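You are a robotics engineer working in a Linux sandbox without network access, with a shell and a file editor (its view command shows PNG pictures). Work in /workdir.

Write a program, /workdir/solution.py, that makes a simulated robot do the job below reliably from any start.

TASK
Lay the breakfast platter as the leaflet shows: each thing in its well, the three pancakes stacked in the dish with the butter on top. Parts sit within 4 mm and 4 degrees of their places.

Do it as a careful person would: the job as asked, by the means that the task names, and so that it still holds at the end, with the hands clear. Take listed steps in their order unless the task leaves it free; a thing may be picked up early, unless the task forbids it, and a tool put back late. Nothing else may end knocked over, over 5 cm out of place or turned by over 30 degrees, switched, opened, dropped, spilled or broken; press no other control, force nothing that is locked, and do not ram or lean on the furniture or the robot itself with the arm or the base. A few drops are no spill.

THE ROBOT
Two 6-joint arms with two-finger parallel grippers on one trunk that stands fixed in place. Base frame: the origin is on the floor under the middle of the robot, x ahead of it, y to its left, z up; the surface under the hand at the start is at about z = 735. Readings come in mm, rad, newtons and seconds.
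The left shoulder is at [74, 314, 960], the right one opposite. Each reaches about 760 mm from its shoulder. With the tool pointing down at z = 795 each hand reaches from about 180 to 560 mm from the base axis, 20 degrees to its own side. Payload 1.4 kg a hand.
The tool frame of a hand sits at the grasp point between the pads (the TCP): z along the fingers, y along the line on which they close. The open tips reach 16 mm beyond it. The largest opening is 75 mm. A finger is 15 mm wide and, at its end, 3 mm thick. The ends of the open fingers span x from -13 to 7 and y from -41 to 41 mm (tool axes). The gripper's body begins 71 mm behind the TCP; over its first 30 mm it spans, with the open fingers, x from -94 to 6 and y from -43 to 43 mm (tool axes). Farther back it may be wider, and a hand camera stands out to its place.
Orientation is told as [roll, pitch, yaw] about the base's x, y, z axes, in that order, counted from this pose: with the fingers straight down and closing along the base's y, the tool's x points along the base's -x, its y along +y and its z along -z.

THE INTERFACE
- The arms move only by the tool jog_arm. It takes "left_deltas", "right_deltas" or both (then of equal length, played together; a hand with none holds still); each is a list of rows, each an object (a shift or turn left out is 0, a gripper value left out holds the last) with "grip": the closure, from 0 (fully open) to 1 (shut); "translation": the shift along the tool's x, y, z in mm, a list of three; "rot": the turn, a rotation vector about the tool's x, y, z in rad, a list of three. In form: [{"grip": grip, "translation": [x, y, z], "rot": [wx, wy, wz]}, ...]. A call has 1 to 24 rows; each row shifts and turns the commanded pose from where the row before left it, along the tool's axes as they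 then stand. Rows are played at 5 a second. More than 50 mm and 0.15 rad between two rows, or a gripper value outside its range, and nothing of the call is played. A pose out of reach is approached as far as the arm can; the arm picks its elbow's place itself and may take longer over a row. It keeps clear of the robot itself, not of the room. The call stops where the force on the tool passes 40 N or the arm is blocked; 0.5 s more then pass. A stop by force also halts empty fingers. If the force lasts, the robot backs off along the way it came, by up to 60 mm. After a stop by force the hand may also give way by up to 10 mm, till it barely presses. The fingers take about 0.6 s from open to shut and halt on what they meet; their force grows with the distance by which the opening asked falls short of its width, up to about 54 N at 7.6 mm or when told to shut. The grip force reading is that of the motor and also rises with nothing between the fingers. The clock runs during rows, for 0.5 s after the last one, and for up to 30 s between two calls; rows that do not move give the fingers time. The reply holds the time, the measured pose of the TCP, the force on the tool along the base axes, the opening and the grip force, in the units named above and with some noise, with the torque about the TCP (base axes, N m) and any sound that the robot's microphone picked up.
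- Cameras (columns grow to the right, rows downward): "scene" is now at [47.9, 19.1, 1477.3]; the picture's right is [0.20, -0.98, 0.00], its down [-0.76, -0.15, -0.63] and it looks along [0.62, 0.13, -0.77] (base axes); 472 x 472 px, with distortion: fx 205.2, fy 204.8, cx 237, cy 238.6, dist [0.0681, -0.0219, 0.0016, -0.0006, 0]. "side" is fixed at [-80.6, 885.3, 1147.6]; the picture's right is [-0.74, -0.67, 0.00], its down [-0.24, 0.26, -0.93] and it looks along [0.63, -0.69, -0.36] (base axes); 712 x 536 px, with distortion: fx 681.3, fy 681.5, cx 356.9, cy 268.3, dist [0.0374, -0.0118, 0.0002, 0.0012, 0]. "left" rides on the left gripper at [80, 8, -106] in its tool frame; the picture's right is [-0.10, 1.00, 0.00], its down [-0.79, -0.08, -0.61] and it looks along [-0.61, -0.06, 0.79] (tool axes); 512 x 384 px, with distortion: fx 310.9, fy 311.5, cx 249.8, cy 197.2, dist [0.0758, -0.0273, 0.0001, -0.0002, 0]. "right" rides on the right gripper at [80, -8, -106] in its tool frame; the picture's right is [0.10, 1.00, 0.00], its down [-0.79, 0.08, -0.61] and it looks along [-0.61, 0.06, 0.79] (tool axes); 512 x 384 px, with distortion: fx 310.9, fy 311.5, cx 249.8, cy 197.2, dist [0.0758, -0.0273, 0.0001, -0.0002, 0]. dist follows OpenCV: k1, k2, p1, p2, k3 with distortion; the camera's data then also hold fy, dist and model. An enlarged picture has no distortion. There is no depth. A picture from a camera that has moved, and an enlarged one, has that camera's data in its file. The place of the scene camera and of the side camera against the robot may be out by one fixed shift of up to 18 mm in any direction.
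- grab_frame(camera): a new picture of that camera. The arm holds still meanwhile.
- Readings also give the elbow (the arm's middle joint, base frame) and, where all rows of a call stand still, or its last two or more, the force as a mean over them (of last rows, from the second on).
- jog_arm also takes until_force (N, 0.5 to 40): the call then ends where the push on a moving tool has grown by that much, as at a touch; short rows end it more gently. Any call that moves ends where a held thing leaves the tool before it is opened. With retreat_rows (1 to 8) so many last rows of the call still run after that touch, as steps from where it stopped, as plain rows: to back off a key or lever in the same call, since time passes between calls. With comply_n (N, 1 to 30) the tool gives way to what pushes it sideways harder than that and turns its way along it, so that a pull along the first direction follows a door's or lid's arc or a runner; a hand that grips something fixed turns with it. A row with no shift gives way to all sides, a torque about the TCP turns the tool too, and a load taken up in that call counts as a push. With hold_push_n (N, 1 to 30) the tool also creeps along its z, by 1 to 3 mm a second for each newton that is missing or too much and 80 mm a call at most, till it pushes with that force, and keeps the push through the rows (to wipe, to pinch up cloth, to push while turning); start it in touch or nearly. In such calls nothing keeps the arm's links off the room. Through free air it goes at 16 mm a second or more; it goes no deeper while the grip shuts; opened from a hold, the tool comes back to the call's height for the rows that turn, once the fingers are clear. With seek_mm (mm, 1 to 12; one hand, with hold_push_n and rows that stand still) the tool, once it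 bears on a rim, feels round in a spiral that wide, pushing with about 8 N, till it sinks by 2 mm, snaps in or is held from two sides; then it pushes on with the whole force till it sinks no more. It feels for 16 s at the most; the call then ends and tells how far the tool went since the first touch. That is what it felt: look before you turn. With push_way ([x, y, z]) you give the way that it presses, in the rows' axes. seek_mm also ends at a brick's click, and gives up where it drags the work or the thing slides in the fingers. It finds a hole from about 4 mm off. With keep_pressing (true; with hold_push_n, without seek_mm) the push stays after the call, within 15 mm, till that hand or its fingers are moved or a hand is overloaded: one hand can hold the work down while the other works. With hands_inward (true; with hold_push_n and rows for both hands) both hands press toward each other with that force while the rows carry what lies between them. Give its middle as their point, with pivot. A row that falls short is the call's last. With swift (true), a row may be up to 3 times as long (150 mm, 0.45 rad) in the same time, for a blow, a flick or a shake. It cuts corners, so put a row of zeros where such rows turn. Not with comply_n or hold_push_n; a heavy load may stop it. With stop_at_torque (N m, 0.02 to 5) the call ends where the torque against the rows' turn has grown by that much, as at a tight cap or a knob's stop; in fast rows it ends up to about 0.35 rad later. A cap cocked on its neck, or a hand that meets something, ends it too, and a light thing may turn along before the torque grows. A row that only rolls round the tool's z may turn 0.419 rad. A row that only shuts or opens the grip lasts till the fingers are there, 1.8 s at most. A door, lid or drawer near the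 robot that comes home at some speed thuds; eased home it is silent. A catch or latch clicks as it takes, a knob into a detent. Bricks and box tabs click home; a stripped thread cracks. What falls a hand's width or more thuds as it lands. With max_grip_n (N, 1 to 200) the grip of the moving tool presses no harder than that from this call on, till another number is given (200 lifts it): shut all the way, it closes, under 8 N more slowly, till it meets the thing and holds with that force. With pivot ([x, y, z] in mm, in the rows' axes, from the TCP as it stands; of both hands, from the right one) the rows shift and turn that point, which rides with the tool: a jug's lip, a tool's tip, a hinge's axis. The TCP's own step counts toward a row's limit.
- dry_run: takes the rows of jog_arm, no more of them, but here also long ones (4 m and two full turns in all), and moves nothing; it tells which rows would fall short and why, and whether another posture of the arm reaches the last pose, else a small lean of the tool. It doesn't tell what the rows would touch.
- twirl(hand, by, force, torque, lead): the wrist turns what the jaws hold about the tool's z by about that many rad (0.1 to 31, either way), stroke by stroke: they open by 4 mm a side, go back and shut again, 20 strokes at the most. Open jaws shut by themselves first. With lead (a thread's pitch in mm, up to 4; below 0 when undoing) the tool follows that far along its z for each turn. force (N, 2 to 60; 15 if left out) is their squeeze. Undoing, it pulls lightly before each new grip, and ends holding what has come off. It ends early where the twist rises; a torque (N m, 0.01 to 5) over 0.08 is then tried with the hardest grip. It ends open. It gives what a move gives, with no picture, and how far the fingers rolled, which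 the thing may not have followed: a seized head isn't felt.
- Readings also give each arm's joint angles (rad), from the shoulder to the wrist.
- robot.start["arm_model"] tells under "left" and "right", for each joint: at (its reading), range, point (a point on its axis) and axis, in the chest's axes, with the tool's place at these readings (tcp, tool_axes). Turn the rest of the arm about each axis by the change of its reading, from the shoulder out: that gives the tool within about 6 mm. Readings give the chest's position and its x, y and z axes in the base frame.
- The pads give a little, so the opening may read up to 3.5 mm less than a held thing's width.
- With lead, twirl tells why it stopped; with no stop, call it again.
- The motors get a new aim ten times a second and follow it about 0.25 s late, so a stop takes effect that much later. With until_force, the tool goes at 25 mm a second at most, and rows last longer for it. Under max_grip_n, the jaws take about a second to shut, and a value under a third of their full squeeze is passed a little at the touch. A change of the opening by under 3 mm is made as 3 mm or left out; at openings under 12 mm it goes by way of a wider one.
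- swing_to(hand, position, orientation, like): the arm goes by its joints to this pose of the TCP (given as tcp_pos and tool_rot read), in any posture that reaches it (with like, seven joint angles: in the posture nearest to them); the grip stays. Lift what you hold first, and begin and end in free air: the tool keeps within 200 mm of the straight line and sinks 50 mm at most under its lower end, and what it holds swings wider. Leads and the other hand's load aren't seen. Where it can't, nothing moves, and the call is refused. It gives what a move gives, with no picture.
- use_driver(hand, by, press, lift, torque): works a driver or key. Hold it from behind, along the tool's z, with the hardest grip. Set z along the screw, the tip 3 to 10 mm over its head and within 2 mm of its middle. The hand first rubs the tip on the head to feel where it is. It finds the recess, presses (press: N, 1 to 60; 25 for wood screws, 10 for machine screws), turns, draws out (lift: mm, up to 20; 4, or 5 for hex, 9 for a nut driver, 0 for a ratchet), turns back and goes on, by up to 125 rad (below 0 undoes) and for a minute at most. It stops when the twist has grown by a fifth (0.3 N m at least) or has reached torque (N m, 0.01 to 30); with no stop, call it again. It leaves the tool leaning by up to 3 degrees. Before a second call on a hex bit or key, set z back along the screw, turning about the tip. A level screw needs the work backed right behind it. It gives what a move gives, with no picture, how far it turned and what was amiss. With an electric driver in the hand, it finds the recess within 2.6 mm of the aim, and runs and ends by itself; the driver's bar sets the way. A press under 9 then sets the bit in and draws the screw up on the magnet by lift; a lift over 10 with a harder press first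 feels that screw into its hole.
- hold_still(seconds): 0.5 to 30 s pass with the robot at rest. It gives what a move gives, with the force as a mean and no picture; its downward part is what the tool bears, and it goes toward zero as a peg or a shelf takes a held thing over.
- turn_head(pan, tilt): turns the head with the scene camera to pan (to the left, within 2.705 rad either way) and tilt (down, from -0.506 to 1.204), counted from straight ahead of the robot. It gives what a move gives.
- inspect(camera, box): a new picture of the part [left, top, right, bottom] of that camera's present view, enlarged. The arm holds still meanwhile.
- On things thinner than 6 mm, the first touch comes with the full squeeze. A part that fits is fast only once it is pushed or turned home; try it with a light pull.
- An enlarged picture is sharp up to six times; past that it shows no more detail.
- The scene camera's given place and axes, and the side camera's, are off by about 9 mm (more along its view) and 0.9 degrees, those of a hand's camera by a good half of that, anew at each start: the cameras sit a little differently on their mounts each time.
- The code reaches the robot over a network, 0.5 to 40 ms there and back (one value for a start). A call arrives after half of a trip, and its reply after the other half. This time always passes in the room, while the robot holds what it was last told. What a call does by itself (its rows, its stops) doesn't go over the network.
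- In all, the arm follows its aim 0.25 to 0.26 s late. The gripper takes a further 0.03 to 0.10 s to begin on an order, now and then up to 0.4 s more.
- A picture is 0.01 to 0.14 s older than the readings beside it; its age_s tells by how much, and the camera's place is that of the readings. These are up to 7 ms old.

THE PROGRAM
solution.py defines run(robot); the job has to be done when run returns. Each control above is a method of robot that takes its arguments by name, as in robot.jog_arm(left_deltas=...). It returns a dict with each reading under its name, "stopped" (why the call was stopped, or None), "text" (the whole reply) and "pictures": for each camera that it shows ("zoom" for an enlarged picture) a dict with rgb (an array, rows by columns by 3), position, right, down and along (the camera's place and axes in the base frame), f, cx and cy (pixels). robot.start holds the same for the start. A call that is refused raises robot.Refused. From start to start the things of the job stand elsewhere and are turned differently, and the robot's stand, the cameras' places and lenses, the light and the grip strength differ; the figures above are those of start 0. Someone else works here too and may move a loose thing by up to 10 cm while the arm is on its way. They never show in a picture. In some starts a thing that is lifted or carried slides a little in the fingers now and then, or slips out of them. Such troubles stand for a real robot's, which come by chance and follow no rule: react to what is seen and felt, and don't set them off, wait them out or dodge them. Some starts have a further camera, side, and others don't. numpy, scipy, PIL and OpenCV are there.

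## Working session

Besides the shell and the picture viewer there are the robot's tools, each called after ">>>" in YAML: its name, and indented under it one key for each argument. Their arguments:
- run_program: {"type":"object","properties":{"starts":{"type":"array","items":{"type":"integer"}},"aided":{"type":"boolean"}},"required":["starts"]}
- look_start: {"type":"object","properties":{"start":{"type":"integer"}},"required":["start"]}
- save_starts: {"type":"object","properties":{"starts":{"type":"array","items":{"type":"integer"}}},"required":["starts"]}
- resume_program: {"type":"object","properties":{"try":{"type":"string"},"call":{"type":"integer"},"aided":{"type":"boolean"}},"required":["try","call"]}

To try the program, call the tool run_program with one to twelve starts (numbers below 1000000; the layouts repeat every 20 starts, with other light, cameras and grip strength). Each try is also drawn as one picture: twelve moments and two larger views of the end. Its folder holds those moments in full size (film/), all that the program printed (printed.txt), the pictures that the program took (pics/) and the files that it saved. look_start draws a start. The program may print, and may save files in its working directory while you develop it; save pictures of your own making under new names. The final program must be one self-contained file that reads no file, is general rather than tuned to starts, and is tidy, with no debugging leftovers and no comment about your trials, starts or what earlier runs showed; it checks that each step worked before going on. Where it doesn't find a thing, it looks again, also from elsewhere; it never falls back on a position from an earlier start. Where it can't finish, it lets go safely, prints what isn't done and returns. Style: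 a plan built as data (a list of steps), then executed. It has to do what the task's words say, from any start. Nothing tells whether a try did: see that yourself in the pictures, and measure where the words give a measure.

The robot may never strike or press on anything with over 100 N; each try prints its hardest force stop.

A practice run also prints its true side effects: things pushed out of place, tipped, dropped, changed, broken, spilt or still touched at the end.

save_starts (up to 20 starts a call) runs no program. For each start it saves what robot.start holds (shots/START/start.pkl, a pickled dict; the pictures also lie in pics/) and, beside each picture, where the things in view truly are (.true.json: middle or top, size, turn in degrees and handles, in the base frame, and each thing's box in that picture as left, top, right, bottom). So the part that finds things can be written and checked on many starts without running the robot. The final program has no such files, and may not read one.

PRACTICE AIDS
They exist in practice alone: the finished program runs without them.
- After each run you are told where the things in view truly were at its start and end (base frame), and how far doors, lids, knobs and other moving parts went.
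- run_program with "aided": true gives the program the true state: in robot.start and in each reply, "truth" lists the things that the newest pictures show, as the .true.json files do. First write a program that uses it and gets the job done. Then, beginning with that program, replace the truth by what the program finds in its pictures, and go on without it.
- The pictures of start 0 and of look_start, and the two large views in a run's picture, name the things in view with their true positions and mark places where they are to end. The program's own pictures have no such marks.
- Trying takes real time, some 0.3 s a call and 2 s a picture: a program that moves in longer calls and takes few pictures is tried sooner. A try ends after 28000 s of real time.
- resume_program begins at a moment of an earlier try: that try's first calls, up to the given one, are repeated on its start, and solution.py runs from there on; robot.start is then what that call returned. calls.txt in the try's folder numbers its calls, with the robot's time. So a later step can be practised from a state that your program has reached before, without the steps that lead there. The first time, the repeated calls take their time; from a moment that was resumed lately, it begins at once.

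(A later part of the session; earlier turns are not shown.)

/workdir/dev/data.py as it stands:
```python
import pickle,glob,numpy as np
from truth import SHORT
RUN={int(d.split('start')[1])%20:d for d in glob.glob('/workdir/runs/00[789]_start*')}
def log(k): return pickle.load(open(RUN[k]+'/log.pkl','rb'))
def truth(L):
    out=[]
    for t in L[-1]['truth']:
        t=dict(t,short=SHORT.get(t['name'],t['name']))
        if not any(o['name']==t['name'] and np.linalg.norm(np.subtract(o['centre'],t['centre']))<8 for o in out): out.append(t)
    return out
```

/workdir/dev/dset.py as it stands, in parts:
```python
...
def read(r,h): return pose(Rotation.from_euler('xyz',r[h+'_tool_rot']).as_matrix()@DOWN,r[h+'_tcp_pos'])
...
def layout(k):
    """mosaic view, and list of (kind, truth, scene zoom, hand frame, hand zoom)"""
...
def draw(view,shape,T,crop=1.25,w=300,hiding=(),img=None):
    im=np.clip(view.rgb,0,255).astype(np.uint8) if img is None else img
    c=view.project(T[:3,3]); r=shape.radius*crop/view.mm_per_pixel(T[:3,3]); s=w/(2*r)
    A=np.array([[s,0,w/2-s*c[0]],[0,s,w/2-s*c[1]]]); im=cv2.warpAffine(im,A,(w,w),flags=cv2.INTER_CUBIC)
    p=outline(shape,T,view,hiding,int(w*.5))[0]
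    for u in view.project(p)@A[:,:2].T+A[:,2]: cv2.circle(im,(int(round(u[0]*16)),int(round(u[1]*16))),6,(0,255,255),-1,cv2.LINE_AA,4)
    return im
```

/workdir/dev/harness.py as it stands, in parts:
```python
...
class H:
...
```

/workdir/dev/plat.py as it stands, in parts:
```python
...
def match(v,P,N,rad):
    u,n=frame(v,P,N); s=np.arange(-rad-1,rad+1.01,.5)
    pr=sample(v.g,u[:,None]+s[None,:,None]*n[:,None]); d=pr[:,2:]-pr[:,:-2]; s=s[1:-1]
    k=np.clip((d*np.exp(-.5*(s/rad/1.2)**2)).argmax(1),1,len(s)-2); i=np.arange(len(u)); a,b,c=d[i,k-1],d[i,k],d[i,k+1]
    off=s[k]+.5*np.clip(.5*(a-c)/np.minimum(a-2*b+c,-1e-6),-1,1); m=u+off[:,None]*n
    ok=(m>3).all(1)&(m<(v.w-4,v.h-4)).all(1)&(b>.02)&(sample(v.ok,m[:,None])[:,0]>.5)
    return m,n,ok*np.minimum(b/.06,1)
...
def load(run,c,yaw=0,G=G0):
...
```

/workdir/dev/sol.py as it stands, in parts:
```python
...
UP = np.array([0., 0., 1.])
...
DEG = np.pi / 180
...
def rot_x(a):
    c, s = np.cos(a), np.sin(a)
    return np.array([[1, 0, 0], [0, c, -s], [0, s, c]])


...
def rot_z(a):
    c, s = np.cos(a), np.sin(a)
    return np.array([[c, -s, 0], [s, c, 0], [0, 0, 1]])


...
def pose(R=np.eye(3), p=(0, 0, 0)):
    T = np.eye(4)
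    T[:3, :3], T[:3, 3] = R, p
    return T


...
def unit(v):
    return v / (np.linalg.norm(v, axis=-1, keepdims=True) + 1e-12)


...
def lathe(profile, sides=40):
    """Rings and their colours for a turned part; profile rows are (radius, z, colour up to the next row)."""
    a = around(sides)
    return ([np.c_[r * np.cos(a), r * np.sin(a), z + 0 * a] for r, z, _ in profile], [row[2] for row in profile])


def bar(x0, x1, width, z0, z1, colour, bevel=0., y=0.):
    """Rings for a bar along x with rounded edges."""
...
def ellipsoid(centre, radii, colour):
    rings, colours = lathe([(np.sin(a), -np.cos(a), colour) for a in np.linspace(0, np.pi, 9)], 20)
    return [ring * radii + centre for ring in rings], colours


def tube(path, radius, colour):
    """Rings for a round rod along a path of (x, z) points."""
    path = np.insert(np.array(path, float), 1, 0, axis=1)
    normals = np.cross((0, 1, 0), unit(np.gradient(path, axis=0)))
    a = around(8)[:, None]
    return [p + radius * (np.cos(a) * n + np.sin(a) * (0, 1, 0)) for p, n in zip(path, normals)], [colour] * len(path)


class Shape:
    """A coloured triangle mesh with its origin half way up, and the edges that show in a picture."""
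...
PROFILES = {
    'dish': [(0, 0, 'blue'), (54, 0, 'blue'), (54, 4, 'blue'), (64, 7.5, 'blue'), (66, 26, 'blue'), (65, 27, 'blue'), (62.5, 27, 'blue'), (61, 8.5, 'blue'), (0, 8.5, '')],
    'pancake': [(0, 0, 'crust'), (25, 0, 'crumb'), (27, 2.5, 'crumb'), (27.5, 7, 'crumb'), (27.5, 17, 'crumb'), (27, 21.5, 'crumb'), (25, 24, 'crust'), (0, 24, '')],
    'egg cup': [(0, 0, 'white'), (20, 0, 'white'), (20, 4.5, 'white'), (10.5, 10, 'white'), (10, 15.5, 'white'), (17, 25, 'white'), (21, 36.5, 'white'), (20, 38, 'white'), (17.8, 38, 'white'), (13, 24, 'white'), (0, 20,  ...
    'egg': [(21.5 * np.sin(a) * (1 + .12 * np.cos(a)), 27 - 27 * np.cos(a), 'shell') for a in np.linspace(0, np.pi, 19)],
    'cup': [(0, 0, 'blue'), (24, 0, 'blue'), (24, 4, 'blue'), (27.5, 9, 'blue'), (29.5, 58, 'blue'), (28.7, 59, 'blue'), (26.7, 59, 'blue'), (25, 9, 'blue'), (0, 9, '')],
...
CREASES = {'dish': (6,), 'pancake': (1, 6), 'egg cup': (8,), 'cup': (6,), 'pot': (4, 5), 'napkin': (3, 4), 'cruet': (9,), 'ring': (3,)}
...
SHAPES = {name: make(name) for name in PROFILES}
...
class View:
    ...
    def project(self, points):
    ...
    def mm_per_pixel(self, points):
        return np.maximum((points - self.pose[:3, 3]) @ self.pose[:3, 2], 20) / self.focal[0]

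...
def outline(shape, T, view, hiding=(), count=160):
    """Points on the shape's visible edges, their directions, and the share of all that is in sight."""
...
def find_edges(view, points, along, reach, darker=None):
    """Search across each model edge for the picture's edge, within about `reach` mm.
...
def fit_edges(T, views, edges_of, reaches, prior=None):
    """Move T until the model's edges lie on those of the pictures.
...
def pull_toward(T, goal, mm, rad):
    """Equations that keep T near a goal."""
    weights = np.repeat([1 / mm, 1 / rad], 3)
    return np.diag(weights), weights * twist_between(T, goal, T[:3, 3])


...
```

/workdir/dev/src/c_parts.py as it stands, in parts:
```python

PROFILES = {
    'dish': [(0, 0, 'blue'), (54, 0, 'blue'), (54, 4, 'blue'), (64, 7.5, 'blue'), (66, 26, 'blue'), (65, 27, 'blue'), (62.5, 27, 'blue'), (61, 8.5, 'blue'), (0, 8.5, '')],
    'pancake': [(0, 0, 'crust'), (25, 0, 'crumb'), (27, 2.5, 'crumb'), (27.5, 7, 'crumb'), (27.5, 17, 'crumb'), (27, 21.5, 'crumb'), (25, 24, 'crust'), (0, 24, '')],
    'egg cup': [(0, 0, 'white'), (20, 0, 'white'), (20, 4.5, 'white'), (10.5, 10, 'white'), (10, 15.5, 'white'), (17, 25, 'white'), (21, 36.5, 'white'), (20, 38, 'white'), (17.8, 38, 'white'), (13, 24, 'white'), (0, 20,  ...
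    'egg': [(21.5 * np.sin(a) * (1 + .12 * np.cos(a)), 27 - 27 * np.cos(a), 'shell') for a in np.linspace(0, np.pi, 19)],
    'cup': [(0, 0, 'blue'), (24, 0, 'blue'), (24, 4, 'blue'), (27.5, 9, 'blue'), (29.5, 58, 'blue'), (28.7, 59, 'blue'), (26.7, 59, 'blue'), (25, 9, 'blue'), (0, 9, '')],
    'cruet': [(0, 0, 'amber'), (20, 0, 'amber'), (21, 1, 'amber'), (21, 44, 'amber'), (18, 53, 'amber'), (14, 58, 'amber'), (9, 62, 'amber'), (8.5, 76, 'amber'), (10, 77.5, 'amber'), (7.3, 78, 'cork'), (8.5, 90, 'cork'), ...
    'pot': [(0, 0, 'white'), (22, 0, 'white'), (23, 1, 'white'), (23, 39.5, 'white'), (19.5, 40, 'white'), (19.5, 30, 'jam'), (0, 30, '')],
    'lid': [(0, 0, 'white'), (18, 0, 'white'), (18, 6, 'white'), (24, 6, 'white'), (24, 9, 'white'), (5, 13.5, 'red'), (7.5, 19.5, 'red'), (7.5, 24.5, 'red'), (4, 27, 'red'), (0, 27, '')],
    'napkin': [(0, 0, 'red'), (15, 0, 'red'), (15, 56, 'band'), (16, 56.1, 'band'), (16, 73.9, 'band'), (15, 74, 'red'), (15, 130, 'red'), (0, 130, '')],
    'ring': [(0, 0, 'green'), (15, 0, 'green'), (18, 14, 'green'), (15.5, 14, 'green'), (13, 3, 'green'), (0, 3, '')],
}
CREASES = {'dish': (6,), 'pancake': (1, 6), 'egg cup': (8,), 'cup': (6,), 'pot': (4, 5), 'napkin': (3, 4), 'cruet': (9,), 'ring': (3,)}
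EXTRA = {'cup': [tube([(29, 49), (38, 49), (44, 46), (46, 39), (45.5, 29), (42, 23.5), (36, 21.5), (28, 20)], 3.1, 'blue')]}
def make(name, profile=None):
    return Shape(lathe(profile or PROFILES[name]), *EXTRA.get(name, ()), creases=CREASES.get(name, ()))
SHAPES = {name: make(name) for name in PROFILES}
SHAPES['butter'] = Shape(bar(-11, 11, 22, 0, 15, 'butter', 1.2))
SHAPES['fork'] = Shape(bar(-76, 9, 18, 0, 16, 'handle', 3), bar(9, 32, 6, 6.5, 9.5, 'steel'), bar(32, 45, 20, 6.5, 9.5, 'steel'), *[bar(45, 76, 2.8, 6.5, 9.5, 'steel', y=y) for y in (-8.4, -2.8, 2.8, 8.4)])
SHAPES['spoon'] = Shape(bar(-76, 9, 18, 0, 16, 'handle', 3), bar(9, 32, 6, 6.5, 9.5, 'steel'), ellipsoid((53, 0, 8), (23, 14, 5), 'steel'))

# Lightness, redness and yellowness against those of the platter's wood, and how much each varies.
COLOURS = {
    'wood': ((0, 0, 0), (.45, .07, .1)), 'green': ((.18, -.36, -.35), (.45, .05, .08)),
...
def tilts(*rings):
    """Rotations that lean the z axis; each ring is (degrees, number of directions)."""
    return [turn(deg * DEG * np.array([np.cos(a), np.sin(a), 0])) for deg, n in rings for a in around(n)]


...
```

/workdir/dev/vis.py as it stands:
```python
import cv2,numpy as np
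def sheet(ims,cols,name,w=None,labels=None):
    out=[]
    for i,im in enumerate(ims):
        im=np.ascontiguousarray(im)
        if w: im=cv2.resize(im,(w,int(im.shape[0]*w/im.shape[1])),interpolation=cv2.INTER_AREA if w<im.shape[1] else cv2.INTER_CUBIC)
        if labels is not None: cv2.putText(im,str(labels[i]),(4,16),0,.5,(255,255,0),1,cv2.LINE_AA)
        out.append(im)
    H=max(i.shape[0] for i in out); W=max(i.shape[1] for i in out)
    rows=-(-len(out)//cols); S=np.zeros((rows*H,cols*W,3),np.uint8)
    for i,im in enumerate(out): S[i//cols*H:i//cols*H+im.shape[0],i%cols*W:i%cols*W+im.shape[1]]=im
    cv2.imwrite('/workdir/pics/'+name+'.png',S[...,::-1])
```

```bash
cd /workdir/dev; cat > t8.py <<'E'
# reference poses + light cache of views
from dset import *
import sys
def crop(v,c,r):
    u=v.project(np.array(c)); w=r/v.mm_per_pixel(np.array(c))*1.6+30; lo=np.maximum(u-w,0).astype(int); hi=np.minimum(u+w,v.size).astype(int)
    if (hi-lo<10).any(): return None
    v.rgb=v.rgb[lo[1]:hi[1],lo[0]:hi[0]].copy(); v.tone=v.tone[lo[1]:hi[1],lo[0]:hi[0]].copy(); v.centre=v.centre-lo; v.size=hi-lo; return v
SIDEV=pickle.load(open('side17.pkl','rb'))
for k in map(int,sys.argv[1:]):
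    M,things,L=layout(k); out=[]
    for t in things:
        kind=t['kind']; sh=SHAPES[kind]; vs=[t['views'][n] for n in('scene','zoom') if n in t['views']]
        if k==17: vs.append(SIDEV[kind,tuple(t['centre'])])
        vs=[v for v in (crop(v,t['centre'],sh.radius) for v in vs) if v]
        if not vs: continue
        for v in vs: v.slack=2.5
        R=rot_z(t['yaw']*DEG)
        if kind in('fork','spoon'): R=R@rot_z(np.pi/2)
        if kind=='napkin': R=R@rot_x(np.pi/2)
        best=None
        for D in tilts((t['tilt'],12 if t['tilt']>3 else 1)):
            T0=pose(D@R,np.array(t['centre'])-(R@(10,0,0) if kind=='cup' else 0))
            f=fit_edges(T0,vs,lambda T,v:(*outline(sh,T,v,count=100),None),(5,3,2,1.5,1),lambda T:pull_toward(T,T0,1.5,.02 if t['tilt']<2 else .2))
            if best is None or sum(f.match)>sum(best.match): best=f
        out.append(dict(kind=kind,truth={a:b for a,b in t.items() if a!='views'},pose=best.pose,views=vs,match=best.match,k=k))
    print(k,' '.join('%s %s'%(o['kind'][:5],'/'.join('%.0f'%(100*m) for m in o['match'])) for o in out),flush=True)
    pickle.dump(out,open(f'/tmp/ref{k}.pkl','wb'))
E
export OMP_NUM_THREADS=1 OPENBLAS_NUM_THREADS=1; time (python t8.py 0 1 2 3 4 5 6 7 8 9 > /tmp/a.txt 2>&1 & python t8.py 10 11 12 13 14 15 16 17 18 19 > /tmp/b.txt 2>&1; wait); head -4 /tmp/a.txt /tmp/b.txt; du -sh /tmp/ref0.pkl
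cat > t9.py <<'E'
# refine shape parameters
from dset import *
import sys,copy
kind=sys.argv[1]
REF=[o for k in range(20) for o in pickle.load(open(f'/tmp/ref{k}.pkl','rb')) if o['kind']==kind and len(o['views'])>1][:26]
def egg(p): return Shape(lathe([(p[0]*np.sin(a)*(1+p[2]/20*np.cos(a)+p[3]/20*np.cos(a)**2),p[1]*(1-np.cos(a)),'shell') for a in np.linspace(0,np.pi,19)]))
def cutl(p,head): return Shape(bar(p[0],p[1],p[2],0,p[3],'handle',p[4]),bar(p[1],p[5],p[6],p[7]-1.5,p[7]+1.5,'steel'),*head)
if kind=='egg': p0=np.array([21.5,27,2.4,0]); build=egg
elif kind=='butter': p0=np.array([11,15,1.2]); build=lambda p:Shape(bar(-p[0],p[0],2*p[0],0,p[1],'butter',p[2]))
elif kind=='fork': p0=np.array([-76,9,18,16,3,32,6,8,45,20,76,2.8,8.4,2.8]); build=lambda p:cutl(p,[bar(p[5],p[8],p[9],p[7]-1.5,p[7]+1.5,'steel')]+[bar(p[8],p[10],p[11],p[7]-1.5,p[7]+1.5,'steel',y=y) for y in(-p[12],-p[13],p[13],p[12])])
elif kind=='spoon': p0=np.array([-76,9,18,16,3,32,6,8,53,8,23,14,5.]); build=lambda p:cutl(p,[ellipsoid((p[8],0,p[9]),p[10:13],'steel')])
else:
    pr=PROFILES[kind]; n=len(pr); hp=[(29,49),(38,49),(44,46),(46,39),(45.5,29),(42,23.5),(36,21.5),(28,20)] if kind=='cup' else []
    p0=np.r_[np.array([r[:2] for r in pr[1:-1]],float).ravel(),np.ravel(hp),[3.1]*bool(hp)]
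    def build(p):
        a=p[:2*n-4].reshape(-1,2); rows=[(0,a[0,1],pr[0][2])]+[(r,z,c[2]) for (r,z),c in zip(a,pr[1:-1])]+[(0,a[-1,1],'')]
        return Shape(lathe(rows),*([tube(p[2*n-4:-1].reshape(-1,2),p[-1],'blue')] if hp else []),creases=CREASES.get(kind,()))
p=p0.astype(float)
for it,reach in enumerate((2,1.5,1.2,1,.8,.7)):
    sh=build(p); dV=np.stack([(build(p+.01*e).vertices-sh.vertices)/.01 for e in np.eye(len(p))],-1); H=np.eye(len(p))/.7**2; g=H@(p0-p); ms=[]
    for o in REF:
        t=o['truth']; T0=o['pose']; vs=o['views']
        def prior(T):
            A,b=pull_toward(T,T0,1.5,.3)
            if t['tilt']<1 and kind!='egg':
                a=T[:3,2]; w=np.cross(a,UP) if kind!='napkin' else np.cross(a,unit(a*(1,1,0))); A=np.vstack([A,np.eye(6)[3:5]/.005]); b=np.r_[b,w[:2]/.005]
            return A,b
        f=fit_edges(T0,vs,lambda T,v:(*outline(sh,T,v,count=200),None),(reach*1.5,reach),prior); T=o['pose']=f.pose; ms.append(f.match[:2]); rows=[];rs=[]
        for i,v in enumerate(vs):
            Tv=fit_edges(T,[v],lambda T,v:(*outline(sh,T,v,count=200),None),(1.5,reach),lambda X:pull_toward(X,T,3,.0005)).pose
            P,al,_=outline(sh,Tv,v,count=300); e,tt=outline.last
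            if len(P)<20: continue
            ac,off,cl=find_edges(v,P,al,reach); w=np.sqrt(cl)/(1+(off/(.5*reach))**2)/(.5+v.mm_per_pixel(P))*(3 if v.camera=='side' else 1)
            Jp=np.einsum('nd,ndp->np',ac@T[:3,:3],dV[e[:,0]]*tt[:,None,None]+dV[e[:,1]]*(1-tt[:,None,None]))
            Jt=np.zeros((len(P),12)); Jt[:,:3]=np.cross(P-T[:3,3],ac); Jt[:,3+3*i:6+3*i]=ac; rows.append(np.c_[Jp,Jt]*w[:,None]); rs.append(off*w)
            pr_=np.zeros((3,len(p)+12)); pr_[:,len(p)+3+3*i:len(p)+6+3*i]=np.eye(3)/(1.2 if v.camera!='side' else 4); rows.append(pr_); rs.append((np.array(t['centre'])-(10*T[:3,0] if kind=='cup' else 0)-Tv[:3,3])/(1.2 if v.camera!='side' else 4))
        if not rows: continue
        J=np.vstack(rows); r=np.concatenate(rs); A=J.T@J+np.diag(np.r_[0*p,[1/.005**2 if t['tilt']<1 and kind not in('egg','napkin') else 1]*2,[1]*10]*1.)*np.r_[0*p,1,1,1,[1e-3]*9]; b=J.T@r; m=len(p); K=A[:m,m:]@np.linalg.inv(A[m:,m:])
        H+=(A[:m,:m]-K@A[m:,:m])/8; g+=(b[:m]-K@b[m:])/8
    p=p+np.linalg.solve(H,g)
    if it in(0,5): print(kind,len(REF),np.mean(ms,0))
print('   ',p.round(1).tolist(),'h',round(build(p).height,1))
sh=build(p); ims=[]
for o in [o for o in REF if o['k']==17][:1]+REF[1:3]:
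    v=o['views'][-1]; Tv=fit_edges(o['pose'],[v],lambda T,v:(*outline(sh,T,v,count=200),None),(2,1,1),lambda X:pull_toward(X,o['pose'],3,.001)).pose; ims.append(draw(v,sh,Tv,1.1,330))
pickle.dump(ims,open(f'/tmp/im_{kind}.pkl','wb'))
E
time ( (for k in dish pancake "egg cup" egg cup butter; do python t9.py "$k"; done) > /tmp/a.txt 2>&1 & (for k in cruet pot lid napkin fork spoon; do python t9.py "$k"; done) > /tmp/b.txt 2>&1; wait); cat /tmp/a.txt /tmp/b.txt; python -c "
from dset import *
sheet([i for f in sorted(glob.glob('/tmp/im_*.pkl')) for i in pickle.load(open(f,'rb'))],6,'fits')"
```

```text
==> /tmp/a.txt <==
0 dish 73/74 panca 67/92 panca 91/87 panca 69/88 butte 100/100 egg c 92/94 egg 88/95 cup 95/89 cruet 86/97 pot 98/99 lid 93/93 napki 86/96 fork 60/87 spoon 72/86
1 dish 94/100 panca 78/92 panca 72/91 panca 76/83 butte 100/100 egg c 94/80 egg 100/95 cup 93/92 cruet 95/83 pot 100/99 lid 95/91 napki 92/84 fork 56/94 spoon 76/93
2 dish 76/100 panca 77/91 panca 73/86 panca 85/74 butte 100/100 egg c 92/90 egg 100/100 cup 94/95 cruet 91/86 pot 100/99 lid 95/92 napki 90/84 fork 63/89 spoon 64/87
3 dish 77/87 panca 84/71 panca 83/74 panca 89/78 butte 100/100 egg c 94/74 egg 89/93 cup 94/88 cruet 83/90 pot 96/100 lid 97/94 napki 85/86 fork 63/98 spoon 67/91

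==> /tmp/b.txt <==
10 dish 89/100 panca 78/94 panca 88/77 panca 82/81 butte 100/100 egg c 97/90 egg 98/100 cup 87/96 cruet 95/87 pot 100/100 lid 98/92 napki 86/91 fork 69/93 spoon 68/91
11 dish 83/73 panca 83/84 panca 82/86 panca 80/91 butte 99/100 egg c 98/75 egg 92/7 cup 97/92 cruet 90/95 pot 100/100 lid 97/93 napki 86/93 fork 58/86 spoon 67/98
12 dish 92 panca 77 panca 87 panca 83/81 butte 100 egg c 98 egg 96 cup 95/98 cruet 92/86 pot 98/100 lid 97/93 napki 64/91 fork 77/83 spoon 87/91
13 dish 72/85 panca 68/79 panca 81/95 panca 85/85 butte 100/100 egg c 98/96 egg 90/91 cup 92/91 cruet 90/84 pot 89/77 lid 97/93 napki 91/87 fork 75/93 spoon 66/89
62M	/tmp/ref0.pkl
dish 15 [0.84 0.91]
dish 15 [0.91 0.98]
    [54.1, -0.3, 53.9, 4.2, 63.9, 7.8, 66.2, 26.3, 65.0, 27.2, 62.5, 26.3, 61.0, 8.5] h 27.5
pancake 26 [0.76 0.74]
pancake 26 [0.89 0.85]
    [25.1, -0.2, 27.6, 2.8, 28.4, 6.9, 28.0, 17.0, 26.7, 21.5, 25.7, 24.0] h 24.3
egg cup 16 [0.89 0.81]
egg cup 16 [0.95 0.84]
    [19.9, 0.4, 20.1, 4.4, 10.6, 9.9, 9.9, 15.6, 17.1, 25.0, 21.1, 36.7, 20.0, 37.6, 17.8, 37.8, 12.9, 24.0] h 37.4
egg 15 [0.94 0.91]
egg 15 [0.98 0.92]
    [21.0, 27.2, 4.0, 0.2] h 54.3
cup 20 [0.9  0.91]
cup 20 [0.97 0.99]
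    [23.8, 0.1, 24.0, 4.0, 27.8, 9.9, 29.5, 57.8, 28.4, 58.8, 26.9, 57.8, 25.0, 9.0, 29.0, 48.7, 38.1, 48.8, 44.1, 46.1, 45.9, 39.1, 45.0, 29.2, 41.7, 23.9, 35.9, 22.0, 28.0, 19.9, 2.9] h 58.8
butter 15 [1. 1.]
butter 15 [1. 1.]
    [11.1, 15.2, 1.5] h 15.2
cruet 20 [0.88 0.84]
cruet 20 [0.95 0.9 ]
    [20.0, 0.2, 20.8, 0.9, 20.6, 43.7, 17.9, 53.0, 13.7, 57.7, 8.7, 62.1, 8.8, 75.8, 9.9, 78.0, 7.1, 78.0, 8.6, 90.1] h 89.9
pot 20 [0.97 0.92]
pot 20 [1.   0.92]
    [21.9, -0.1, 23.0, 1.4, 22.8, 39.9, 19.3, 39.6, 19.5, 29.8] h 40.0
lid 20 [0.95 0.93]
lid 20 [0.97 1.  ]
    [17.7, 0.2, 18.0, 6.0, 24.0, 6.0, 24.2, 8.8, 5.4, 13.5, 6.7, 19.6, 7.4, 24.3, 4.2, 27.1] h 26.9
napkin 20 [0.89 0.87]
napkin 20 [0.87 0.95]
    [15.4, 0.2, 15.4, 55.2, 16.5, 55.7, 16.7, 74.3, 15.4, 74.7, 15.2, 129.9] h 129.7
fork 20 [0.68 0.92]
fork 20 [0.99 0.96]
    [-75.3, 8.2, 19.3, 15.8, 3.3, 31.8, 4.9, 7.9, 44.2, 18.9, 75.9, 1.9, 8.2, 2.7] h 15.8
spoon 20 [0.74 0.91]
spoon 20 [0.97 0.96]
    [-75.5, 7.9, 19.2, 15.5, 3.2, 31.8, 4.8, 7.7, 53.2, 8.9, 23.2, 14.1, 4.8] h 15.5
real	0m15.915s
user	0m28.348s
sys	0m2.863s

real	0m22.903s
user	0m42.204s
sys	0m2.998s
```

View /workdir/pics/fits.png

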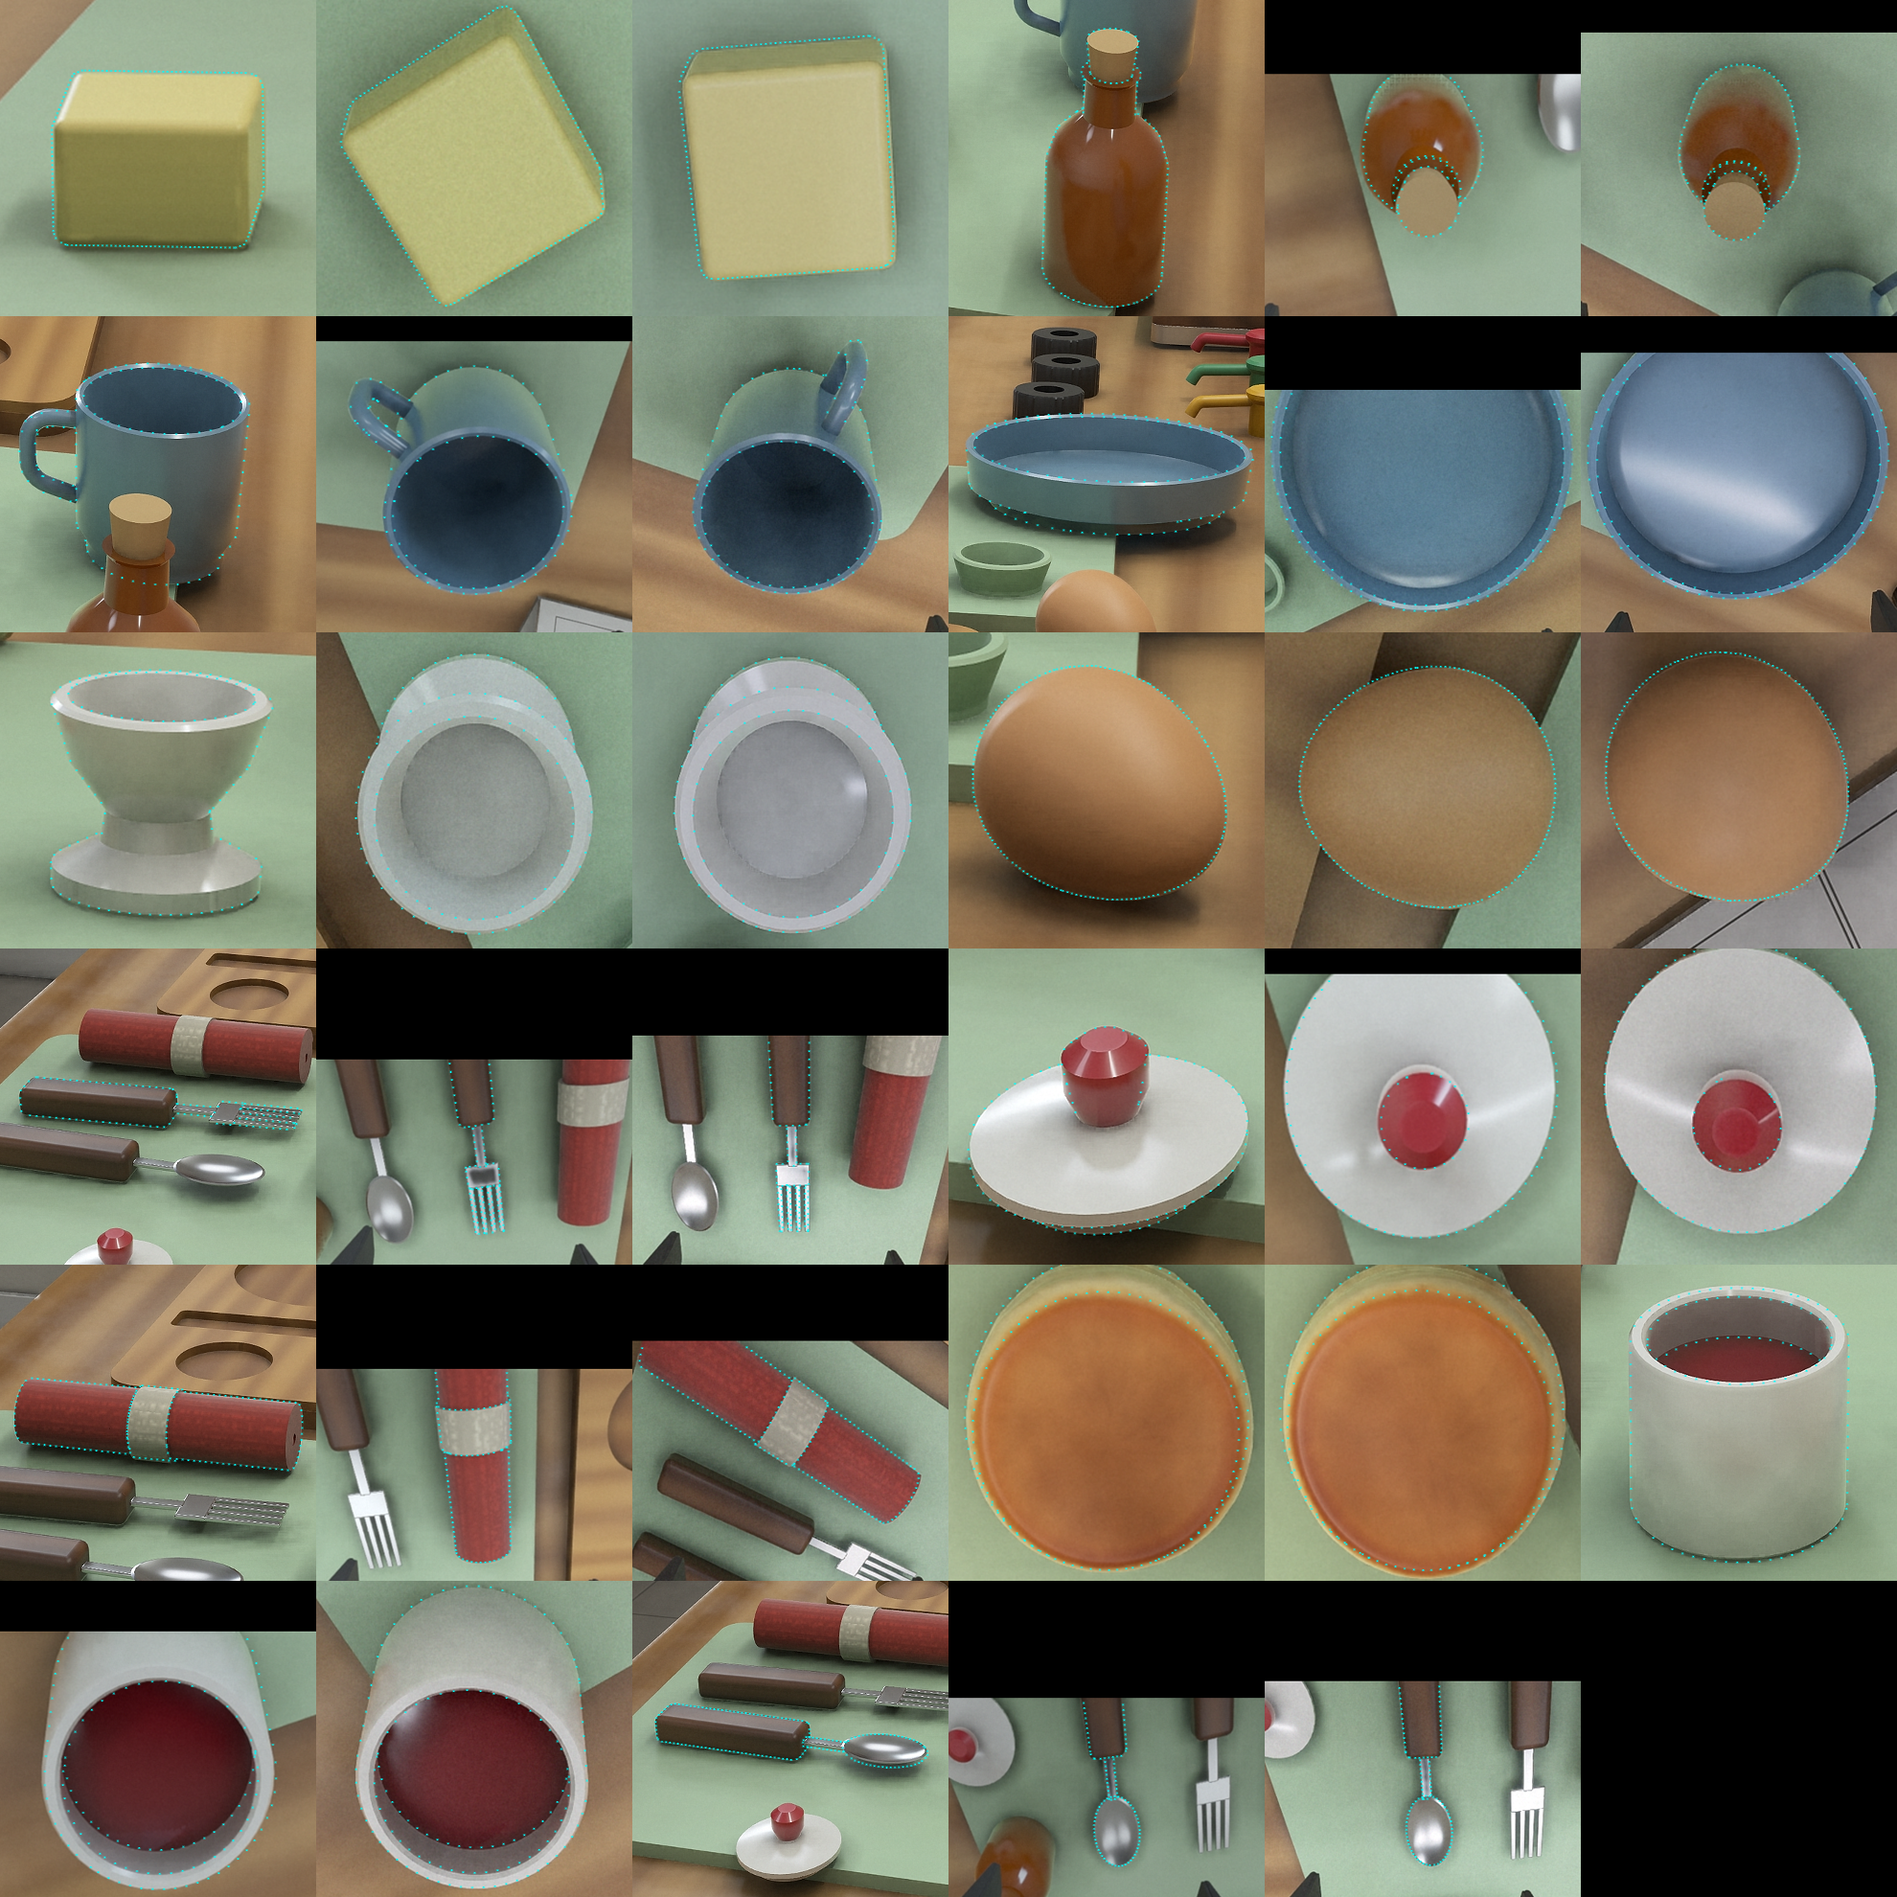

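```bash
cd /workdir/dev; python - <<'E'
s=open('src/c_parts.py').read()
a=s.index("PROFILES = {"); b=s.index("# Lightness, redness")
s=s[:a]+'''PROFILES = {
    'dish': [(0, 0, 'blue'), (54, 0, 'blue'), (54, 4.2, 'blue'), (64, 7.8, 'blue'), (66.1, 26.2, 'blue'), (65, 27, 'blue'), (62.5, 26.4, 'blue'), (59.5, 8.5, 'blue'), (0, 8.5, '')],
    'pancake': [(0, 0, 'crust'), (25.1, 0, 'crumb'), (27.6, 2.8, 'crumb'), (28.2, 7, 'crumb'), (28, 17, 'crumb'), (26.9, 21.5, 'crumb'), (25.6, 24, 'crust'), (0, 24, '')],
    'egg cup': [(0, 0, 'white'), (20, 0, 'white'), (20, 4.4, 'white'), (10.6, 10, 'white'), (10, 15.6, 'white'), (17.1, 25, 'white'), (21.1, 36.8, 'white'), (20, 38, 'white'), (17.8, 38, 'white'), (14, 26, 'white'), (0, 22, '')],
    'egg': [(21 * np.sin(a) * (1 + .2 * np.cos(a)), 27.1 - 27.1 * np.cos(a), 'shell') for a in np.linspace(0, np.pi, 19)],
    'cup': [(0, 0, 'blue'), (23.8, 0, 'blue'), (24, 4, 'blue'), (27.8, 9.9, 'blue'), (29.5, 57.8, 'blue'), (28.4, 58.8, 'blue'), (26.9, 57.8, 'blue'), (25, 9, 'blue'), (0, 9, '')],
    'cruet': [(0, 0, 'amber'), (20, 0, 'amber'), (20.9, 1, 'amber'), (20.8, 43.7, 'amber'), (17.9, 53, 'amber'), (13.7, 57.7, 'amber'), (8.7, 62.1, 'amber'), (8.8, 75.8, 'amber'), (9.9, 78, 'amber'), (7.1, 78, 'cork'), (8.6, 90, 'cork'), (0, 90, '')],
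    'pot': [(0, 0, 'white'), (22, 0, 'white'), (23, 1.4, 'white'), (22.9, 39.9, 'white'), (19.4, 39.7, 'white'), (19.5, 29.8, 'jam'), (0, 29.8, '')],
    'lid': [(0, 0, 'white'), (17.7, 0, 'white'), (18, 6, 'white'), (24, 6, 'white'), (24.1, 8.8, 'white'), (5.4, 13.5, 'red'), (6.9, 19.6, 'red'), (7.4, 24.3, 'red'), (4.2, 27, 'red'), (0, 27, '')],
    'napkin': [(0, 0, 'red'), (15.3, 0, 'red'), (15.3, 55.4, 'band'), (16.3, 55.7, 'band'), (16.3, 74.3, 'band'), (15.3, 74.6, 'red'), (15.3, 130, 'red'), (0, 130, '')],
    'ring': [(0, 0, 'green'), (15, 0, 'green'), (18, 14, 'green'), (15.5, 14, 'green'), (13, 3, 'green'), (0, 3, '')],
}
CREASES = {'dish': (6, 7), 'pancake': (1, 6), 'egg cup': (8, 9), 'cup': (6,), 'pot': (4, 5), 'napkin': (3, 4), 'cruet': (9,), 'ring': (3,)}
EXTRA = {'cup': [tube([(29, 48.7), (38, 48.8), (44.1, 46.1), (45.9, 39.1), (45, 29.2), (41.7, 23.9), (35.9, 22), (28, 19.9)], 2.9, 'blue')]}
def make(name, profile=None):
    return Shape(lathe(profile or PROFILES[name]), *EXTRA.get(name, ()), creases=CREASES.get(name, ()))
SHAPES = {name: make(name) for name in PROFILES}
SHAPES['butter'] = Shape(bar(-11.1, 11.1, 22.2, 0, 15.2, 'butter', 1.5))
HANDLE = bar(-75.5, 8, 19.2, 0, 15.8, 'handle', 3.3), bar(8, 32, 4.9, 6.4, 9.4, 'steel')
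SHAPES['fork'] = Shape(*HANDLE, bar(32, 44.2, 19, 6.4, 9.4, 'steel'), *[bar(44.2, 76, 2, 6.4, 9.4, 'steel', y=y) for y in (-8.2, -2.7, 2.7, 8.2)])
SHAPES['spoon'] = Shape(*HANDLE, ellipsoid((53.1, 0, 9), (23.1, 14.1, 4.8), 'steel'))

'''+s[b:]
open('src/c_parts.py','w').write(s)
E
cat src/*.py > sol.py; export OMP_NUM_THREADS=1 OPENBLAS_NUM_THREADS=1; sed -i 's/v.rgb=v.rgb\[lo/v.__dict__.pop("x",0); v.rgb=v.rgb[lo/' t8.py; (python t8.py 0 1 2 3 4 5 6 7 8 9 > /tmp/a.txt 2>&1 & python t8.py 10 11 12 13 14 15 16 17 18 19 > /tmp/b.txt 2>&1; wait)
sed -i 's/p0=np.array(\[21.5,27,2.4,0\])/p0=np.array([21,27.1,4,0,0])/; s/+p\[3\]\/20\*np.cos(a)\*\*2)/+p[3]\/20*np.cos(a)**2+p[4]\/20*np.cos(a)**3)/' t9.py
( (for k in dish pancake ; do python t9.py "$k"; done) > /tmp/a.txt 2>&1 & (for k in "egg cup" egg ; do python t9.py "$k"; done) > /tmp/b.txt 2>&1; wait); cat /tmp/a.txt /tmp/b.txt; python -c "
from dset import *
for t in truth(log(1)): print(t['short'],t['size'],t['tilt'],t['foot_top_z'],{k:v for k,v in t.items() if k not in ('name','short','size','tilt','centre','yaw','foot_top_z')})
for k in range(20):
    t=[t for t in truth(log(k)) if t['short']=='egg'][0]; print(k,t['centre'],t['tilt'],t['foot_top_z'],end=' | ')
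"
```

```text
dish 15 [0.67 0.66]
dish 15 [0.94 0.95]
    [54.1, -0.3, 54.0, 4.2, 64.1, 7.7, 66.2, 25.9, 64.8, 26.9, 62.5, 25.8, 60.6, 9.8] h 27.3
pancake 26 [0.88 0.82]
pancake 26 [0.88 0.85]
    [25.1, -0.1, 27.7, 3.2, 28.4, 7.0, 28.0, 16.8, 26.6, 21.4, 25.6, 24.0] h 24.1
egg cup 16 [0.89 0.81]
egg cup 16 [0.95 0.8 ]
    [19.9, 0.3, 20.1, 4.4, 10.6, 9.9, 10.0, 15.6, 17.1, 25.0, 21.1, 36.6, 20.0, 37.7, 17.8, 37.7, 14.0, 26.5] h 37.4
egg 15 [0.97 0.92]
egg 15 [0.98 0.92]
    [21.0, 27.2, 4.3, 0.2, -0.7] h 54.4
platter [360.0, 230.0, 15.0] 0 [735.0, 750.0] {}
dish [132.0, 132.0, 27.0] 0 [743.0, 770.0] {}
pancake [55.0, 55.0, 24.0] 0 [743.0, 767.0] {}
pancake [55.0, 55.0, 24.0] 0 [743.0, 767.0] {}
pancake [55.0, 55.0, 24.0] 20 [732.0, 776.0] {}
butter [22.0, 22.0, 15.0] 0 [743.0, 758.0] {}
eggcup [42.0, 42.0, 38.0] 0 [743.0, 781.0] {}
egg [43.0, 43.0, 54.0] 42 [723.0, 803.0] {}
cup [79.0, 59.0, 59.0] 0 [743.0, 802.0] {}
cruet [42.0, 42.0, 90.0] 0 [743.0, 833.0] {}
pot [46.0, 46.0, 40.0] 0 [743.0, 783.0] {}
lid [48.0, 48.0, 27.0] 0 [743.0, 770.0] {}
napkin [32.0, 130.0, 32.0] 0 [743.0, 775.0] {}
fork [20.0, 152.0, 16.0] 0 [743.0, 759.0] {}
spoon [28.0, 152.0, 16.0] 0 [743.0, 759.0] {}
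board [240.0, 330.0, 22.0] 0 [735.0, 757.0] {}
0 [613.0, 310.0, 755.0] 100 [721.0, 790.0] | 1 [340.0, 221.0, 763.0] 42 [723.0, 803.0] | 2 [580.0, 197.0, 755.0] 109 [717.0, 793.0] | 3 [296.0, 266.0, 755.0] 98 [721.0, 789.0] | 4 [299.0, 272.0, 767.0] 5 [738.0, 797.0] | 5 [375.0, 215.0, 762.0] 0 [735.0, 789.0] | 6 [562.0, 219.0, 774.0] 0 [747.0, 801.0] | 7 [486.0, 265.0, 758.0] 71 [720.0, 795.0] | 8 [327.0, 244.0, 762.0] 0 [735.0, 789.0] | 9 [436.0, 276.0, 770.0] 0 [743.0, 797.0] | 10 [436.0, 192.0, 770.0] 0 [743.0, 797.0] | 11 [566.0, 384.0, 770.0] 0 [743.0, 797.0] | 12 [494.0, 186.0, 770.0] 0 [743.0, 797.0] | 13 [652.0, 206.0, 754.0] 109 [717.0, 792.0] | 14 [537.0, 235.0, 755.0] 108 [718.0, 792.0] | 15 [275.0, 174.0, 767.0] 30 [729.0, 804.0] | 16 [592.0, 110.0, 756.0] 85 [723.0, 789.0] | 17 [605.0, 244.0, 755.0] 98 [721.0, 789.0] | 18 [402.0, 124.0, 772.0] 8 [742.0, 802.0] | 19 [513.0, 275.0, 774.0] 0 [747.0, 801.0] | 
```

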